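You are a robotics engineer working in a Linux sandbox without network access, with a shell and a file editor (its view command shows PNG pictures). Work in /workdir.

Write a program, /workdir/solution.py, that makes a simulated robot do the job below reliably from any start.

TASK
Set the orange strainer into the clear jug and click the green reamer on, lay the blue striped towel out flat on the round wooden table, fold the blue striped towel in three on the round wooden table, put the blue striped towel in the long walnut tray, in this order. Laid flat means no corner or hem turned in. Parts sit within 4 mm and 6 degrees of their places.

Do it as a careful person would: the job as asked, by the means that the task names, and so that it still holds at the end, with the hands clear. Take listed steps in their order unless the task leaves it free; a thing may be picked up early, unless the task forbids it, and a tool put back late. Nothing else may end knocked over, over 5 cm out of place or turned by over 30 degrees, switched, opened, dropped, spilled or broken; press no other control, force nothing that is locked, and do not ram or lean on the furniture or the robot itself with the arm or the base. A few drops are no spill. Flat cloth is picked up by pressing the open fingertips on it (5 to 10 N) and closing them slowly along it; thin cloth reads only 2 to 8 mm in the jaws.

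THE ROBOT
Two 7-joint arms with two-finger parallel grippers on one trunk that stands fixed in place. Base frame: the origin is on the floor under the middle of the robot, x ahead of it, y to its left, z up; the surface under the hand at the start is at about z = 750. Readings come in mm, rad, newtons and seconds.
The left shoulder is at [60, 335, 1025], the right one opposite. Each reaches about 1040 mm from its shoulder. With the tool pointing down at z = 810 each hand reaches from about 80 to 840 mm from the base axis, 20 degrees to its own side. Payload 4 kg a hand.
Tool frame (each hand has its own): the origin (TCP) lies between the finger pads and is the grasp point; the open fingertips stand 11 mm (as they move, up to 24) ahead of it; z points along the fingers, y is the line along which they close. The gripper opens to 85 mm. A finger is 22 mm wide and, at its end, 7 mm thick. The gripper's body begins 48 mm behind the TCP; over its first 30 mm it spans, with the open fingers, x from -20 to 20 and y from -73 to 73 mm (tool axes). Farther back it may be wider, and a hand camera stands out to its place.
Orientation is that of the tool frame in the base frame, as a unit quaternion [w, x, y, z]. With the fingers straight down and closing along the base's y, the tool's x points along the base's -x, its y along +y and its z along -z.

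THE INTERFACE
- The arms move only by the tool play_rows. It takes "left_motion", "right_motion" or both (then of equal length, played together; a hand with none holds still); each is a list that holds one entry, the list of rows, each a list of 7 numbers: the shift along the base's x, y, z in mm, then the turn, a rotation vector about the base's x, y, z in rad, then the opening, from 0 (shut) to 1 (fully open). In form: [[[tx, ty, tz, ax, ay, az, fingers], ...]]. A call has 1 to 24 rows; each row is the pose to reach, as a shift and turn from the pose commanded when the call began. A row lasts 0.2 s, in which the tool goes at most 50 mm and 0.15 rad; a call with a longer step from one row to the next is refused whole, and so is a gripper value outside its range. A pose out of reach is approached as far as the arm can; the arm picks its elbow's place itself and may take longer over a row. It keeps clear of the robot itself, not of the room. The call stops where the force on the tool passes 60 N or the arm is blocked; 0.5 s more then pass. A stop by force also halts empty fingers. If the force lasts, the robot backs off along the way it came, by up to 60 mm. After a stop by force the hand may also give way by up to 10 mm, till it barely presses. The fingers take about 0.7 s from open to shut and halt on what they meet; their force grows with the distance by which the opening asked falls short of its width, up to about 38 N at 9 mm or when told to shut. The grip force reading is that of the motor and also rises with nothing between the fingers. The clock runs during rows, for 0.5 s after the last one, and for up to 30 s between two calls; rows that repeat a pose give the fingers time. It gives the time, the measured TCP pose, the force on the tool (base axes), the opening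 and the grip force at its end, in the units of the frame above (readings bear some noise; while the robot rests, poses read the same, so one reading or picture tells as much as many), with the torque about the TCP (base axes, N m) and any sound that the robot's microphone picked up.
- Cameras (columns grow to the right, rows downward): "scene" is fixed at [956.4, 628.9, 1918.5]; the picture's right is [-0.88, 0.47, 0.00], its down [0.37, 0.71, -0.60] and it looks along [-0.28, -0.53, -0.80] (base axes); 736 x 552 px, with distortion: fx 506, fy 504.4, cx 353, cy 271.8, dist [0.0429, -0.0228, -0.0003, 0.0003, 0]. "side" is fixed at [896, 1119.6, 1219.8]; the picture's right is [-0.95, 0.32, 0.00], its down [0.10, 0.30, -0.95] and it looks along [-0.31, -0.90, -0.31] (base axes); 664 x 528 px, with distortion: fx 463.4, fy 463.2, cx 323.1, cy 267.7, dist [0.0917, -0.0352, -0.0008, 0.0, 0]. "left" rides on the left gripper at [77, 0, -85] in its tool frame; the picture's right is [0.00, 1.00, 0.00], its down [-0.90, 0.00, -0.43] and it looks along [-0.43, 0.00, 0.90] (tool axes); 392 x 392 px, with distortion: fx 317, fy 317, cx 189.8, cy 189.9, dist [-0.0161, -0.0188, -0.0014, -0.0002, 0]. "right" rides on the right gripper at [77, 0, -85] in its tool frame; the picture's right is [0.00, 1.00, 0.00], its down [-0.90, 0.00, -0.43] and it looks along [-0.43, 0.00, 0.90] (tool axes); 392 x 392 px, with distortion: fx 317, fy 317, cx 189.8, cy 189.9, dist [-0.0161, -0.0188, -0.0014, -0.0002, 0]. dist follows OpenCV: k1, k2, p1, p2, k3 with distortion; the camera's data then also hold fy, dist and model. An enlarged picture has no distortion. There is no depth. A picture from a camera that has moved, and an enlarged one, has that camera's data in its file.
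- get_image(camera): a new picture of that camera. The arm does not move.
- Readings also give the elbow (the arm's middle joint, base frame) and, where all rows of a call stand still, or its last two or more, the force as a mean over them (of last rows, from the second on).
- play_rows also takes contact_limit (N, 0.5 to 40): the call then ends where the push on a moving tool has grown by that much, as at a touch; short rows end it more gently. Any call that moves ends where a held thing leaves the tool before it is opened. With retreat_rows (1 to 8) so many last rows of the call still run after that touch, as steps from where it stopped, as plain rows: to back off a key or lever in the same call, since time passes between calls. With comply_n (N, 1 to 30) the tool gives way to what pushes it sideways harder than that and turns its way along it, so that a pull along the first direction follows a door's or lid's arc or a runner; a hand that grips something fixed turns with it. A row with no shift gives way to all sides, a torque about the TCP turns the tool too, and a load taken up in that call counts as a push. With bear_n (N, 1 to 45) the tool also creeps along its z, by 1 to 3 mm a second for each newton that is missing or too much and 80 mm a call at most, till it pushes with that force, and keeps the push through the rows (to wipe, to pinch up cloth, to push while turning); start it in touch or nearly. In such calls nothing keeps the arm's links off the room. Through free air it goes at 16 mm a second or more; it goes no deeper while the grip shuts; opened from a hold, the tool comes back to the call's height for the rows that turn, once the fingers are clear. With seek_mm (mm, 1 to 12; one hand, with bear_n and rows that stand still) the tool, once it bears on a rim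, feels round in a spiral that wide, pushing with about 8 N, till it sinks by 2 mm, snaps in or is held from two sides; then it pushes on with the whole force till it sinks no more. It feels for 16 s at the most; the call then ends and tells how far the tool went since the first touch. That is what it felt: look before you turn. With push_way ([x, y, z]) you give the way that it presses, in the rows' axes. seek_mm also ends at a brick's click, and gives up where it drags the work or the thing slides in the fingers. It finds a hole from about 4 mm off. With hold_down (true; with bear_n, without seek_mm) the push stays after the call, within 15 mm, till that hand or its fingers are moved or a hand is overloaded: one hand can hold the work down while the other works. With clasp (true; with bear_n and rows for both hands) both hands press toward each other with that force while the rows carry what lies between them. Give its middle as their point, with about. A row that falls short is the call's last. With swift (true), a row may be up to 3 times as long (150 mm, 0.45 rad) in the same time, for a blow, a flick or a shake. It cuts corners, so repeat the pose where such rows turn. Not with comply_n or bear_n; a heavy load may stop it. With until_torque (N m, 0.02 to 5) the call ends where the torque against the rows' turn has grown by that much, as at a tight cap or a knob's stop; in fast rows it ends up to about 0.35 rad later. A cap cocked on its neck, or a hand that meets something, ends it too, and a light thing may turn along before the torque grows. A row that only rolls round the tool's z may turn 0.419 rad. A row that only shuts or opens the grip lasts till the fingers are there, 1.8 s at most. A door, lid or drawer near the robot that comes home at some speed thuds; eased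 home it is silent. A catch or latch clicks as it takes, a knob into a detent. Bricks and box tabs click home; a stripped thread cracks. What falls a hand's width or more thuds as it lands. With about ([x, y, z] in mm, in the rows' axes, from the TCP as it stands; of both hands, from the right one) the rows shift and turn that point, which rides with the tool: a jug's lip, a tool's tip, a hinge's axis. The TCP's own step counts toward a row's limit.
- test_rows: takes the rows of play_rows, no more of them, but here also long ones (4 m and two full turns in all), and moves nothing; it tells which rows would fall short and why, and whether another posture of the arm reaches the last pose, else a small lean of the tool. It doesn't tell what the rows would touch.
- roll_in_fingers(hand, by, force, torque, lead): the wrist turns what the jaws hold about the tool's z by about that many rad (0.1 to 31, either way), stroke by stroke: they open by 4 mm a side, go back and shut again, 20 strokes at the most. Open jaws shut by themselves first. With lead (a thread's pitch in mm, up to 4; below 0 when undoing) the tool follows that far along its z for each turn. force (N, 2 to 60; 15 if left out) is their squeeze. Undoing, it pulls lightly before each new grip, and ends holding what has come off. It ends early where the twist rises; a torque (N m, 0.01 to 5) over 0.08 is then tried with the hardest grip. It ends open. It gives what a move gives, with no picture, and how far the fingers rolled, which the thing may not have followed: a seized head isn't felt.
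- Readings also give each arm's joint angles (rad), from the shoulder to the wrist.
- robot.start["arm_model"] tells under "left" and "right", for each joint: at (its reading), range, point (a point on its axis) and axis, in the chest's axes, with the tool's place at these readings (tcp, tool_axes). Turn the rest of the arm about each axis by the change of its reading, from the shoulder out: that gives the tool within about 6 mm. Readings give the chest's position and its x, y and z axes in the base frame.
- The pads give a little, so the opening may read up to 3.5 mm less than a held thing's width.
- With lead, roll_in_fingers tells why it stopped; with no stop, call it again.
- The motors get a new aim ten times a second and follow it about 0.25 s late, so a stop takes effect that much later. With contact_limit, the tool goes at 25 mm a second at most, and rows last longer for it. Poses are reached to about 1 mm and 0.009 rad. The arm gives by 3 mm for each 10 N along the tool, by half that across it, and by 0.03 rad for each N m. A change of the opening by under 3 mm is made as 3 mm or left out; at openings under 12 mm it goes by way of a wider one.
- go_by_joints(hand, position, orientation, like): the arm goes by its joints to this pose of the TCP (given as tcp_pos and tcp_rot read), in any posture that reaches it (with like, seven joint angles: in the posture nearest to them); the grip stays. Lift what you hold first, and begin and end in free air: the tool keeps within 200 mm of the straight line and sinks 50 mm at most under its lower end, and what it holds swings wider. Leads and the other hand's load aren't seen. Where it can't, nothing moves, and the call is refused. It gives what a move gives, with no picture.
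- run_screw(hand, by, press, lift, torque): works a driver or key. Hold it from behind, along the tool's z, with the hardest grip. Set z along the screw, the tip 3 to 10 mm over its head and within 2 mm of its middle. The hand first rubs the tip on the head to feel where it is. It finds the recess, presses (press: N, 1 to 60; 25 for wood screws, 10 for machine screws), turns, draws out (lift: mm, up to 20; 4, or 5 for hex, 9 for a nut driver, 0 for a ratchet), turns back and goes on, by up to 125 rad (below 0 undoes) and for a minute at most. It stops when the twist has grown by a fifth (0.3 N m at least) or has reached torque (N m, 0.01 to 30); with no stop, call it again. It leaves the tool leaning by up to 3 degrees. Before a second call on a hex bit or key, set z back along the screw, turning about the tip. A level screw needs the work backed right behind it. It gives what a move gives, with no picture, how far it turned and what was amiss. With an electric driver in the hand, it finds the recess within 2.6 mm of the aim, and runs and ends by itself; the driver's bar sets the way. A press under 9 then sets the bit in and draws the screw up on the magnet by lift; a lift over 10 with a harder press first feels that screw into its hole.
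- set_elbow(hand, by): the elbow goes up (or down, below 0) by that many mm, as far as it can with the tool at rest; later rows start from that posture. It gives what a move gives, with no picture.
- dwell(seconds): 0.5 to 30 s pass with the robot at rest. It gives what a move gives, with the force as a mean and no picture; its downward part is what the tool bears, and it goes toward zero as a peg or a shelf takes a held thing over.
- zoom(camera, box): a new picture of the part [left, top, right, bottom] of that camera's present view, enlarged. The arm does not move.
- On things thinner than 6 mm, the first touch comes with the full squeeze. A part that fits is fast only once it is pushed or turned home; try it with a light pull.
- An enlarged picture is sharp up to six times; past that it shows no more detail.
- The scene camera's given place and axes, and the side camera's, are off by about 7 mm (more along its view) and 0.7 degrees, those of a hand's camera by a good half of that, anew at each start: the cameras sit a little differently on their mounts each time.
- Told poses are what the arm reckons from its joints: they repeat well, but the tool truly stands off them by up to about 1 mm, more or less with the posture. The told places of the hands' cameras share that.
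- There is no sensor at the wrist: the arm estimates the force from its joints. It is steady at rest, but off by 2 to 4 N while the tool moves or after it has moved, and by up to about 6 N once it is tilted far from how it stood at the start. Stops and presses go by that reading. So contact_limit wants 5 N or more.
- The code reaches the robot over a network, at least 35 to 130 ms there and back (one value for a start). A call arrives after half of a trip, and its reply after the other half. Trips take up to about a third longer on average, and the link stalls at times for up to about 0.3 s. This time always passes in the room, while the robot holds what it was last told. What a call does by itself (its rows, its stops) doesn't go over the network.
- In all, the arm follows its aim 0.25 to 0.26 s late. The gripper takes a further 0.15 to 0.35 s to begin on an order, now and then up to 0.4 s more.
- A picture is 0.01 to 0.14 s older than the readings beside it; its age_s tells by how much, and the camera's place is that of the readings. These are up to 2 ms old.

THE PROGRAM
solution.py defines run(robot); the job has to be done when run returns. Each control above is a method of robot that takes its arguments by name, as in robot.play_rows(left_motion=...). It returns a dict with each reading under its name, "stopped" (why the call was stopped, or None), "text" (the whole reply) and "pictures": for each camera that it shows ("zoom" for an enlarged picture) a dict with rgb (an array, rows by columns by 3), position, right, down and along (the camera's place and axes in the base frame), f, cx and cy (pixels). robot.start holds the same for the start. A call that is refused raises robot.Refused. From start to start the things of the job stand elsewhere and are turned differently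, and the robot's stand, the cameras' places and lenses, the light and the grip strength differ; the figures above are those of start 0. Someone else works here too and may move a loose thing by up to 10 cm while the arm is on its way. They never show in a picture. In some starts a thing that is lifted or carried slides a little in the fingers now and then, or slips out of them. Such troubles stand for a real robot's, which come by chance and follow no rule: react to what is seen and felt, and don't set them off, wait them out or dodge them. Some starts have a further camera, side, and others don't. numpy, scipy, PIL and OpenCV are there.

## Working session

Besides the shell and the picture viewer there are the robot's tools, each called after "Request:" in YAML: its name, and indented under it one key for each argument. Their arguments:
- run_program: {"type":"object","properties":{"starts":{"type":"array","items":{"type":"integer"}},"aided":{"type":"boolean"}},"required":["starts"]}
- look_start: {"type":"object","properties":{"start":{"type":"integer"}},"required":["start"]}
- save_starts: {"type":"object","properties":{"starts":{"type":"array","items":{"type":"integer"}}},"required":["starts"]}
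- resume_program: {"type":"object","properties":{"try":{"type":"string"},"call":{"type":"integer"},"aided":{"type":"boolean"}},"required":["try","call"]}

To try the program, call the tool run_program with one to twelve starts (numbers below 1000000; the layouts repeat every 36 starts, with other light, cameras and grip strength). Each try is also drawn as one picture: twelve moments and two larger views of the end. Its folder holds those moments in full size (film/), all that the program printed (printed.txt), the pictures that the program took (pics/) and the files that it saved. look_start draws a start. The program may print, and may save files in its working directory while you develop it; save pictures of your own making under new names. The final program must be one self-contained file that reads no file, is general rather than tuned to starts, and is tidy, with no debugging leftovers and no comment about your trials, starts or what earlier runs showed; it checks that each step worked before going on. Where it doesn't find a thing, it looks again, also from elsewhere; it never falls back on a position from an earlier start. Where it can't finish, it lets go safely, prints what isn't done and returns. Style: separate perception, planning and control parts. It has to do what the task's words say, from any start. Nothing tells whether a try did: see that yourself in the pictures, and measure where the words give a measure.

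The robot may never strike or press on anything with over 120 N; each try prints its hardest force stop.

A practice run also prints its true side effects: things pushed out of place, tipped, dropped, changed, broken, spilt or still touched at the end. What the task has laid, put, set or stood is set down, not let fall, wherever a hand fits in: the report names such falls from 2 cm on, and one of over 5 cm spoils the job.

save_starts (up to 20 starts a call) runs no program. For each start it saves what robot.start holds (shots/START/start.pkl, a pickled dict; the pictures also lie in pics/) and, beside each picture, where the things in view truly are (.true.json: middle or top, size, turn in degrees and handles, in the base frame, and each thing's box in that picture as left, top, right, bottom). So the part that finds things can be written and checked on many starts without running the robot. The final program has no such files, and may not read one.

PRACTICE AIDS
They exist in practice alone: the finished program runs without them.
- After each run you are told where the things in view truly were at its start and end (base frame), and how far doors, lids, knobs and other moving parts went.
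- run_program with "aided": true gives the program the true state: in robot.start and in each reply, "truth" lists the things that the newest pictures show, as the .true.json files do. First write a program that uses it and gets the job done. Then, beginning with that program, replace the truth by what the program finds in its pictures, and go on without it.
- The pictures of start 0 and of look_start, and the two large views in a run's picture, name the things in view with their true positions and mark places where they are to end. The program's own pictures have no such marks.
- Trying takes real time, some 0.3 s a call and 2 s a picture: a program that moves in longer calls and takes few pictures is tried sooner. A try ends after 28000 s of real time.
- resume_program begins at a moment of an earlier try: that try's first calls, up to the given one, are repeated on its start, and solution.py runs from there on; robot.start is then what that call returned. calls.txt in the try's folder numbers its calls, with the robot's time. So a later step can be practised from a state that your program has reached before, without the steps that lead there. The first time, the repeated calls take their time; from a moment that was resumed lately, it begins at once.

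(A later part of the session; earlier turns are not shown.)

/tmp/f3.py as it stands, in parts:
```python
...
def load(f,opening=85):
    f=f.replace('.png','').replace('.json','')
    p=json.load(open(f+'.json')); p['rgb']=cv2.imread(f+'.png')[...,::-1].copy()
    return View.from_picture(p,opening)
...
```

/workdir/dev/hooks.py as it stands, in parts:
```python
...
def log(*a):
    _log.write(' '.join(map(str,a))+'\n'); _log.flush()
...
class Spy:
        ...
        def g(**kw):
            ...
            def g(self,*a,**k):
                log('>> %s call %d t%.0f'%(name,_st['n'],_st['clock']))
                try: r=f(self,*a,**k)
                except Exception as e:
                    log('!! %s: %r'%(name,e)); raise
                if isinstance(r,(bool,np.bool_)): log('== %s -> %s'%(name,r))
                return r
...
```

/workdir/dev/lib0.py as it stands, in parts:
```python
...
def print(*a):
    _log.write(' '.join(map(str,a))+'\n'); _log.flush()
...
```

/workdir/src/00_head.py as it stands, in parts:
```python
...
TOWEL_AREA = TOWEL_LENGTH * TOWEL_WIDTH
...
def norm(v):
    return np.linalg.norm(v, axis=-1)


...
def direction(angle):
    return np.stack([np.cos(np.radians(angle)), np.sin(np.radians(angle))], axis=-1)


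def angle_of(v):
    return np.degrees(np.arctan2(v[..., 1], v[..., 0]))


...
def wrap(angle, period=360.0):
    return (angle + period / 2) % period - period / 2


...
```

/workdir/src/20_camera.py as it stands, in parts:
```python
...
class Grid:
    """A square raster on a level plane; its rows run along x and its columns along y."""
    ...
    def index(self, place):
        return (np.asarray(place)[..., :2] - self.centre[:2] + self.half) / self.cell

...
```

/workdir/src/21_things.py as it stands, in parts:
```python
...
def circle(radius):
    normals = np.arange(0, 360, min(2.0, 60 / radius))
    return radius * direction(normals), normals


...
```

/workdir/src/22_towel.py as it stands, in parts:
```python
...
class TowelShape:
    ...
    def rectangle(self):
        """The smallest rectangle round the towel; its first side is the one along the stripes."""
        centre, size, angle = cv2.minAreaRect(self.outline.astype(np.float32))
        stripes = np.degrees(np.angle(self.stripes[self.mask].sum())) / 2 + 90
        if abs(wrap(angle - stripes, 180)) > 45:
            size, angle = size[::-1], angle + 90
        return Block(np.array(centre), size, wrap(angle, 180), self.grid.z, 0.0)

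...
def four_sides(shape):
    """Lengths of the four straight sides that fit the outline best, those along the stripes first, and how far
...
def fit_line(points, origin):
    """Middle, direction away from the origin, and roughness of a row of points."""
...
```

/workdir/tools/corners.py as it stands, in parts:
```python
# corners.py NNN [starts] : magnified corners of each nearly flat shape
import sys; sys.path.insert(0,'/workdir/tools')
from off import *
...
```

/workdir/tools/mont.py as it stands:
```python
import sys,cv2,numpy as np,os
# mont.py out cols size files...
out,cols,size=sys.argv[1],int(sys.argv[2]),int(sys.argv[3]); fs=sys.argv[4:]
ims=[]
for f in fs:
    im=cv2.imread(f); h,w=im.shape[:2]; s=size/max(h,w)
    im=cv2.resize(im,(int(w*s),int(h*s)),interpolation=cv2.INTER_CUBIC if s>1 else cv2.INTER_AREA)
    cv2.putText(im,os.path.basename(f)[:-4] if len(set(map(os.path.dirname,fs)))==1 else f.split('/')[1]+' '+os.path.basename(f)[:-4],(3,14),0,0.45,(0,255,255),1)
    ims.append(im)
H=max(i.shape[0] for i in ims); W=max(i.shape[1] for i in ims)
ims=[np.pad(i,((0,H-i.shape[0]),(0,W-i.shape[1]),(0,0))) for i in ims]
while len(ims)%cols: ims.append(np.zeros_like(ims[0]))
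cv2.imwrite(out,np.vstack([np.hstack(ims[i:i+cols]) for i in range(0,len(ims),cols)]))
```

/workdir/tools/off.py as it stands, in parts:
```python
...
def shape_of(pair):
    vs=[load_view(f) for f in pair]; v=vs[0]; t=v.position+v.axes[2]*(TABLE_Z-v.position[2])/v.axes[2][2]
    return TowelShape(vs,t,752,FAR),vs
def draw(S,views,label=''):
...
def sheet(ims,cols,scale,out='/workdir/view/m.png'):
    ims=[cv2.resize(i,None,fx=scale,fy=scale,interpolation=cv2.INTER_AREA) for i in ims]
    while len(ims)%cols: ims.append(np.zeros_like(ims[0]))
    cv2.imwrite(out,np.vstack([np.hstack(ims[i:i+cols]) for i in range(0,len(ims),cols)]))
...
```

```bash
cd /workdir; for n in 053 054 055 056; do grep -h "Variant\|Pose\|shape 2\|FAIL" runs/${n}_start0/log.txt | cut -c1-70; grep -ho "top[0-9]* open.*" runs/${n}_start0/log.txt | tail -1; done; python3 tools/mont.py view/m.png 4 440 runs/05{3,4,5,6}_start0/hang.jpg runs/05{3,4,5,6}_start0/land.jpg runs/05{3,4,5,6}_start0/shape02.jpg
```

```text
Variant (0, 70, 32, (46, 22), [8, (-255, 80), (-255, 5), (-225, -15), 
Pose [ 423.1 -156.2  774.4    1.2    0.     0.     0. ] 5.1
## shape 2 A0.341 161x319 q155x298/29 h[303, 296] cut 0 [([520, -637],
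top784 open0.35
Variant (0, 54, 28, (24,), [8, (-255, 80), (-255, 5), (-225, -15), (-1
Pose [ 424.7 -150.7  774.9   -3.2   -0.2   -0.2    0. ] 4.5
## shape 2 A0.334 163x303 q143x297/17 h[290, 274] cut 0 [([529, -640],
top777 open0.35
Variant (90, 60, 25, (36, 18), [8, (-255, 80), (-255, 5), (-225, -15),
Pose [ 424.2 -147.9  776.6   92.3    0.2   -0.3    0. ] 7.2
## shape 2 A0.303 151x304 q109x301/12 h[298, 299] cut 0 [([552, -633],
top791 open0.32
Variant (0, 46, 20, (18,), [12, (-135, 80), (-135, 5), (-115, -30), (-
Pose [ 424.4 -144.5  775.8   -2.4   -0.    -0.6    0. ] 4.8
## shape 2 A0.268 148x333 q0x0/inf h[247] cut 0 [([520, -661], -1, 0),
top811 open0.28
```

View /workdir/view/m.png

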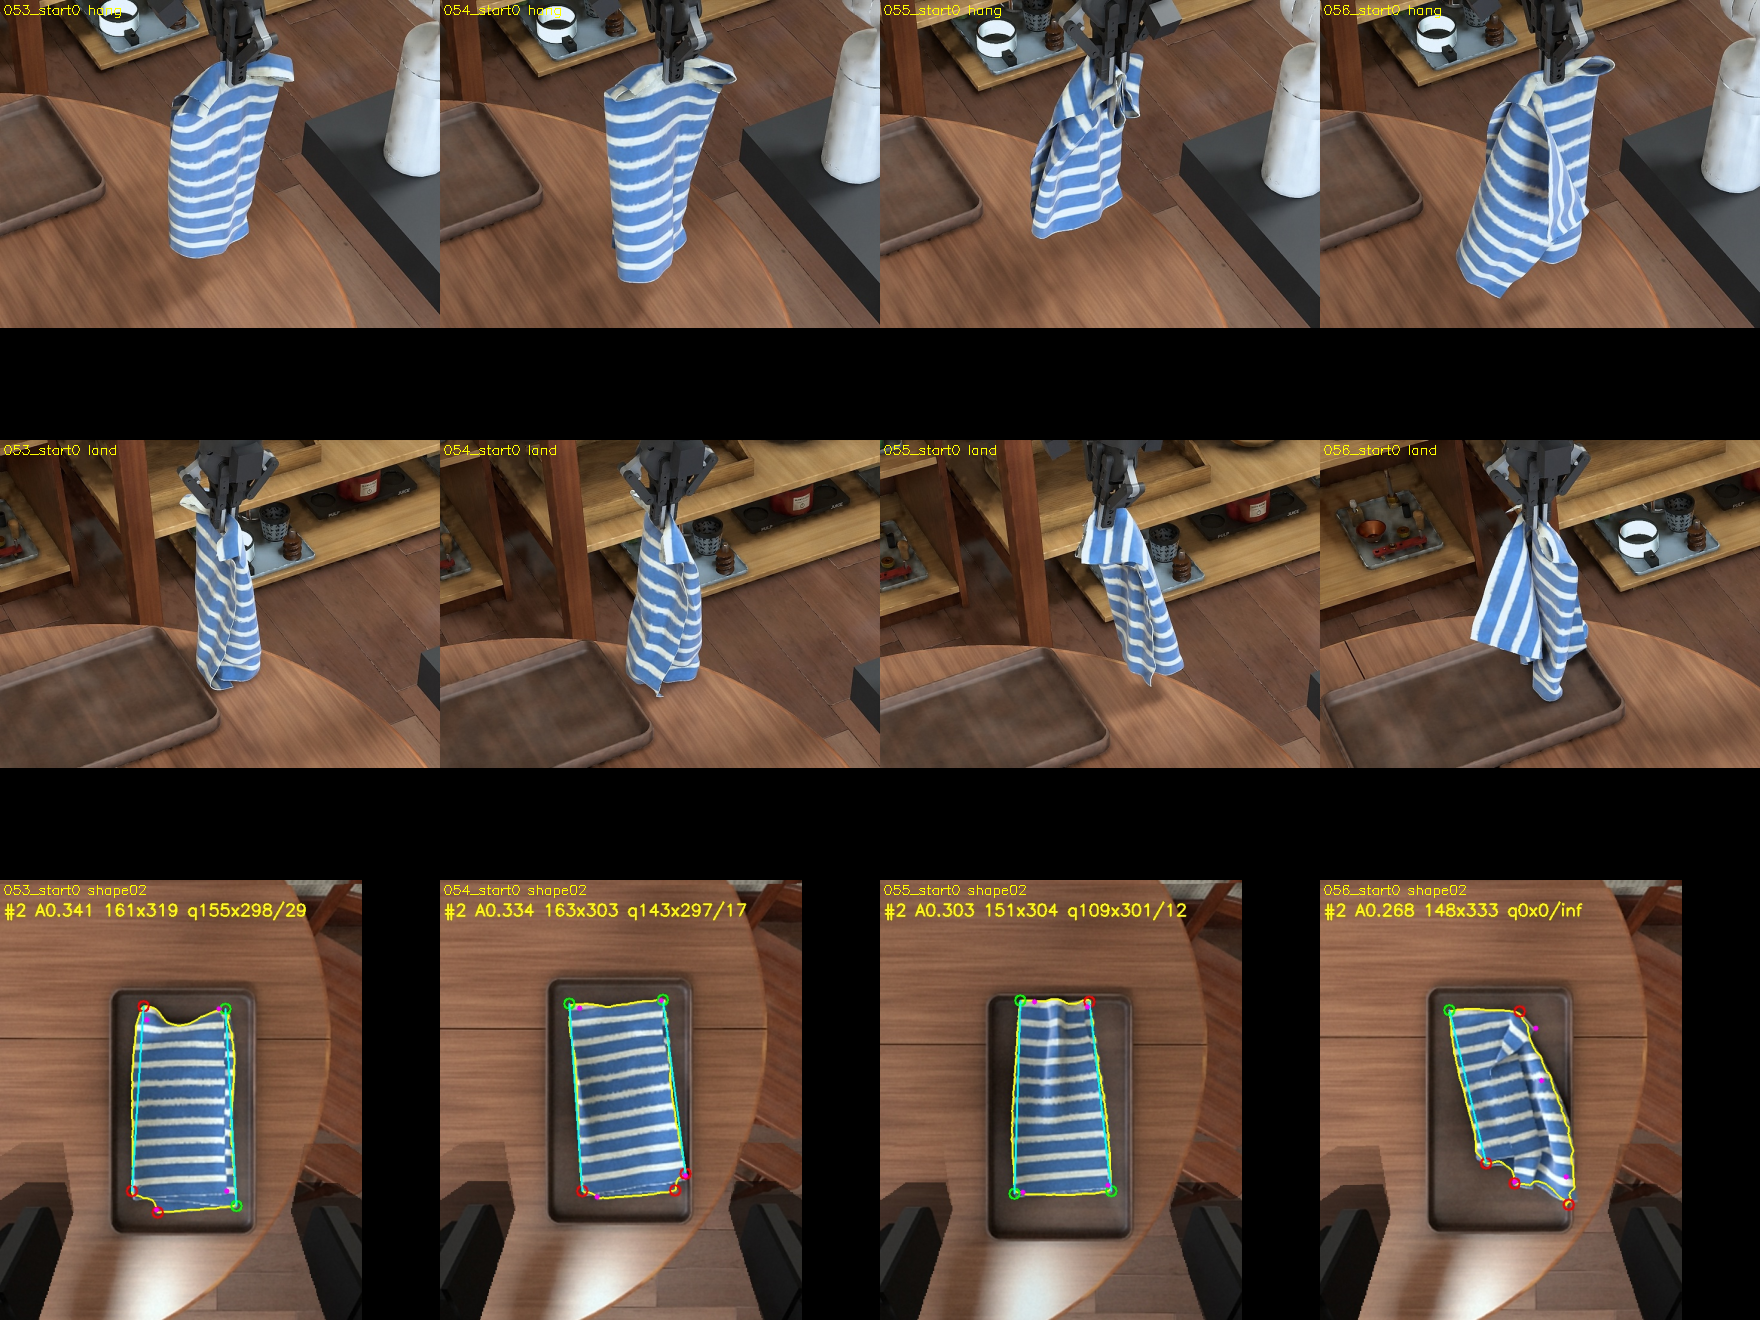

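```bash
cd /workdir && cat > /tmp/c1.py <<'E'
import sys; sys.path.insert(0,'/workdir/tools')
from off import *
import pickle
out=[]
for d in sorted(glob.glob('/workdir/runs/052_*')+glob.glob('/workdir/runs/048_*')+glob.glob('/workdir/runs/042_*')):
    L=[l for l in open(d+'/log.txt') if l.startswith('## shape') and float(l.split()[3][1:])>0.88 and 'T[[' in l]
    fs=[f for f in sorted(glob.glob(d+'/pics/*_right.png'))][1:]
    for a,b in zip(fs,fs[1:]):
        if int(os.path.basename(b)[:3])-int(os.path.basename(a)[:3])>3: continue
        try: S,vs=shape_of([a,b])
        except StepFailed: continue
        if S.area<0.88*TOWEL_AREA or S.cut.any() or not L: continue
        r=S.rectangle()
        def score(l):
            t=l.split(); sz=[float(x) for x in t[4].split('x')]; T=np.array(eval(re.search(r'T(\[\[.*?\]\])',l).group(1)))
            return abs(float(t[3][1:])-S.area/135000)*300+abs(sz[0]-r.size[0])+abs(sz[1]-r.size[1])+0.5*norm(T[:,:2].mean(axis=0)-r.centre)
        l=min(L,key=score); T=np.array(eval(re.search(r'T(\[\[.*?\]\])',l).group(1)))
        im,seen=S.grid.draw(vs[0]); im2,_=S.grid.draw(vs[1]); im[~seen]=im2[~seen]
        out.append(dict(name=d[14:]+'#'+l.split()[2],T=T,outline=S.outline,box=(r.centre,r.size,r.angle),centre=S.grid.centre,im=np.clip(im,0,255).astype(np.uint8)[120:-120,200:-200],score=score(l),four=four_sides(S)))
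pickle.dump(out,open('/tmp/flat.pkl','wb')); print(len(out))
E
python3 /tmp/c1.py
cat > /tmp/c2.py <<'E'
import sys; sys.path.insert(0,'/workdir/tools')
from off import *
import pickle
D=pickle.load(open('/tmp/flat.pkl','rb')); items=[]
for e in D:
    o=e['outline']; c,size,ang=e['box']; g=Grid(e['centre'],450.,1.,752)
    for k in range(4):
        w=direction(ang+45+90*k); i=int(np.argmax(o@w)); 
        # middle of the blunt tip
        near=np.flatnonzero(o@w>(o@w).max()-2); off=wrap(near-i,len(o)); i=int(i+round((off.max()+off.min())/2))%len(o)
        st=lambda a,b:o[(i+np.arange(min(a,b),max(a,b)+1))%len(o)]
        (p,u,_),(q,v,_)=[fit_line(st(13*s,36*s),o[i]) for s in (1,-1)]
        x=p+u*np.linalg.solve(np.column_stack([u,-v]),q-p)[0]; spread=(angle_of(v)-angle_of(u))%360
        gap=norm(o-x).min()
        a=(angle_of(o[(i-11)%len(o)]-o[i])-angle_of(o[(i+11)%len(o)]-o[i]))%360
        t=e['T'][np.argmin(norm(e['T'][:,:2]-o[i]))]; ins=(o[i]-t[:2])@w
        r,cc=(g.index(o[i]-10*w)-[120,200]).astype(int); P=np.pad(e['im'],((40,40),(40,40),(0,0)))[r+10:r+70,cc+10:cc+70]
        if P.shape[:2]!=(60,60): continue
        P=cv2.resize(P,None,fx=2.4,fy=2.4,interpolation=cv2.INTER_CUBIC)[...,::-1].copy()
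        px=((g.index(t)-[120,200]-[r-30,cc-30])*2.4).astype(int); cv2.circle(P,(int(px[1]),int(px[0])),2,(255,0,255),-1)
        P=np.pad(P,((28,0),(0,2),(0,0))); cv2.putText(P,e['name'].replace('_start','s'),(0,11),0,0.38,(255,255,255),1); cv2.putText(P,'g%.1f s%.0f a%.0f i%.0f z%d'%(gap,spread,a,ins,t[2]-750),(0,24),0,0.36,(0,255,255),1)
        items.append((gap,spread,a,ins,P))
items.sort(key=lambda t:-max(t[0],t[3]*0.7))
print(len(items)); sheet([t[4] for t in items[:84]],12,1.0)
A=np.array([t[:4] for t in items]); print(np.percentile(A[A[:,3]<5],[50,90,97,100],axis=0))
E
python3 /tmp/c2.py
```

```text
106
416
[[  2.5  92.9 112.9  -1.1]
 [  5.7 106.7 127.3   3.5]
 [  9.8 116.  181.4   4.1]
 [ 26.4 191.5 221.7   4.9]]
```

View /workdir/view/m.png

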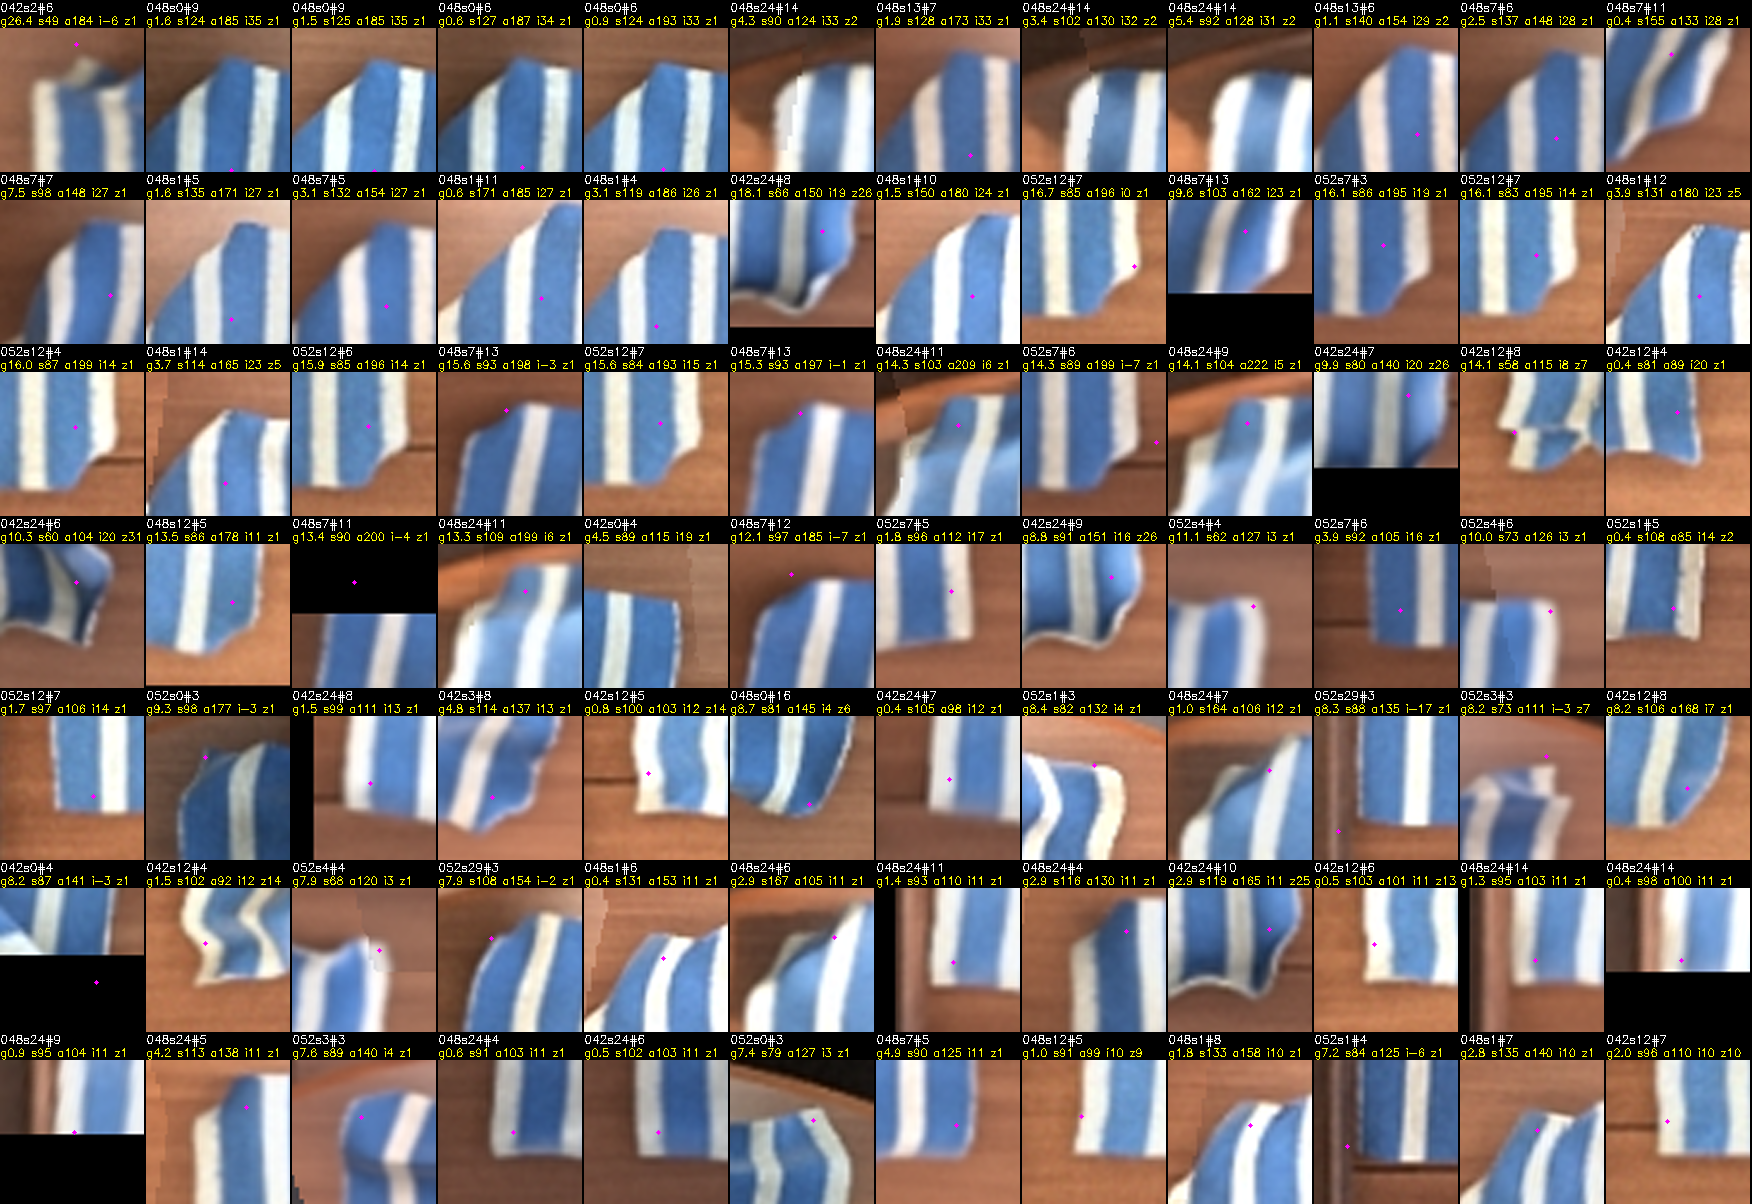

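```bash
cd /workdir && python3 - <<'E'
s=open('/tmp/c2.py').read()
s=s.replace("        t=e['T']","""        bf=o-np.roll(o,18,axis=0); tn=wrap(angle_of(np.roll(bf,-18,axis=0))-angle_of(bf)); tn=tn[(i+np.arange(-25,26))%len(o)].max()
        t=e['T']""")
s=s.replace("'g%.1f s%.0f a%.0f i%.0f z%d'%(gap,spread,a,ins,t[2]-750)","'T%.0f g%.1f a%.0f G%.0f'%(tn,gap,a,min(e['four'][1],99))")
s=s.replace("items.append((gap,spread,a,ins,P))","items.append((gap,spread,a,tn,P)) if e['four'][1]<19 else 0")
s=s.replace("items.sort(key=lambda t:-max(t[0],t[3]*0.7))","items.sort(key=lambda t:t[3])").replace("items[:84]","items[:60]").replace("A[A[:,3]<5],[50,90,97,100]","A,[10,20,50,90]")
open('/tmp/c3.py','w').write(s)
E
python3 /tmp/c3.py
```

```text
268
[[  0.6  83.7  92.7  59.1]
 [  1.   87.6  99.2  68.1]
 [  2.5  92.8 111.2  75.6]
 [  7.  107.2 132.8  91.5]]
```

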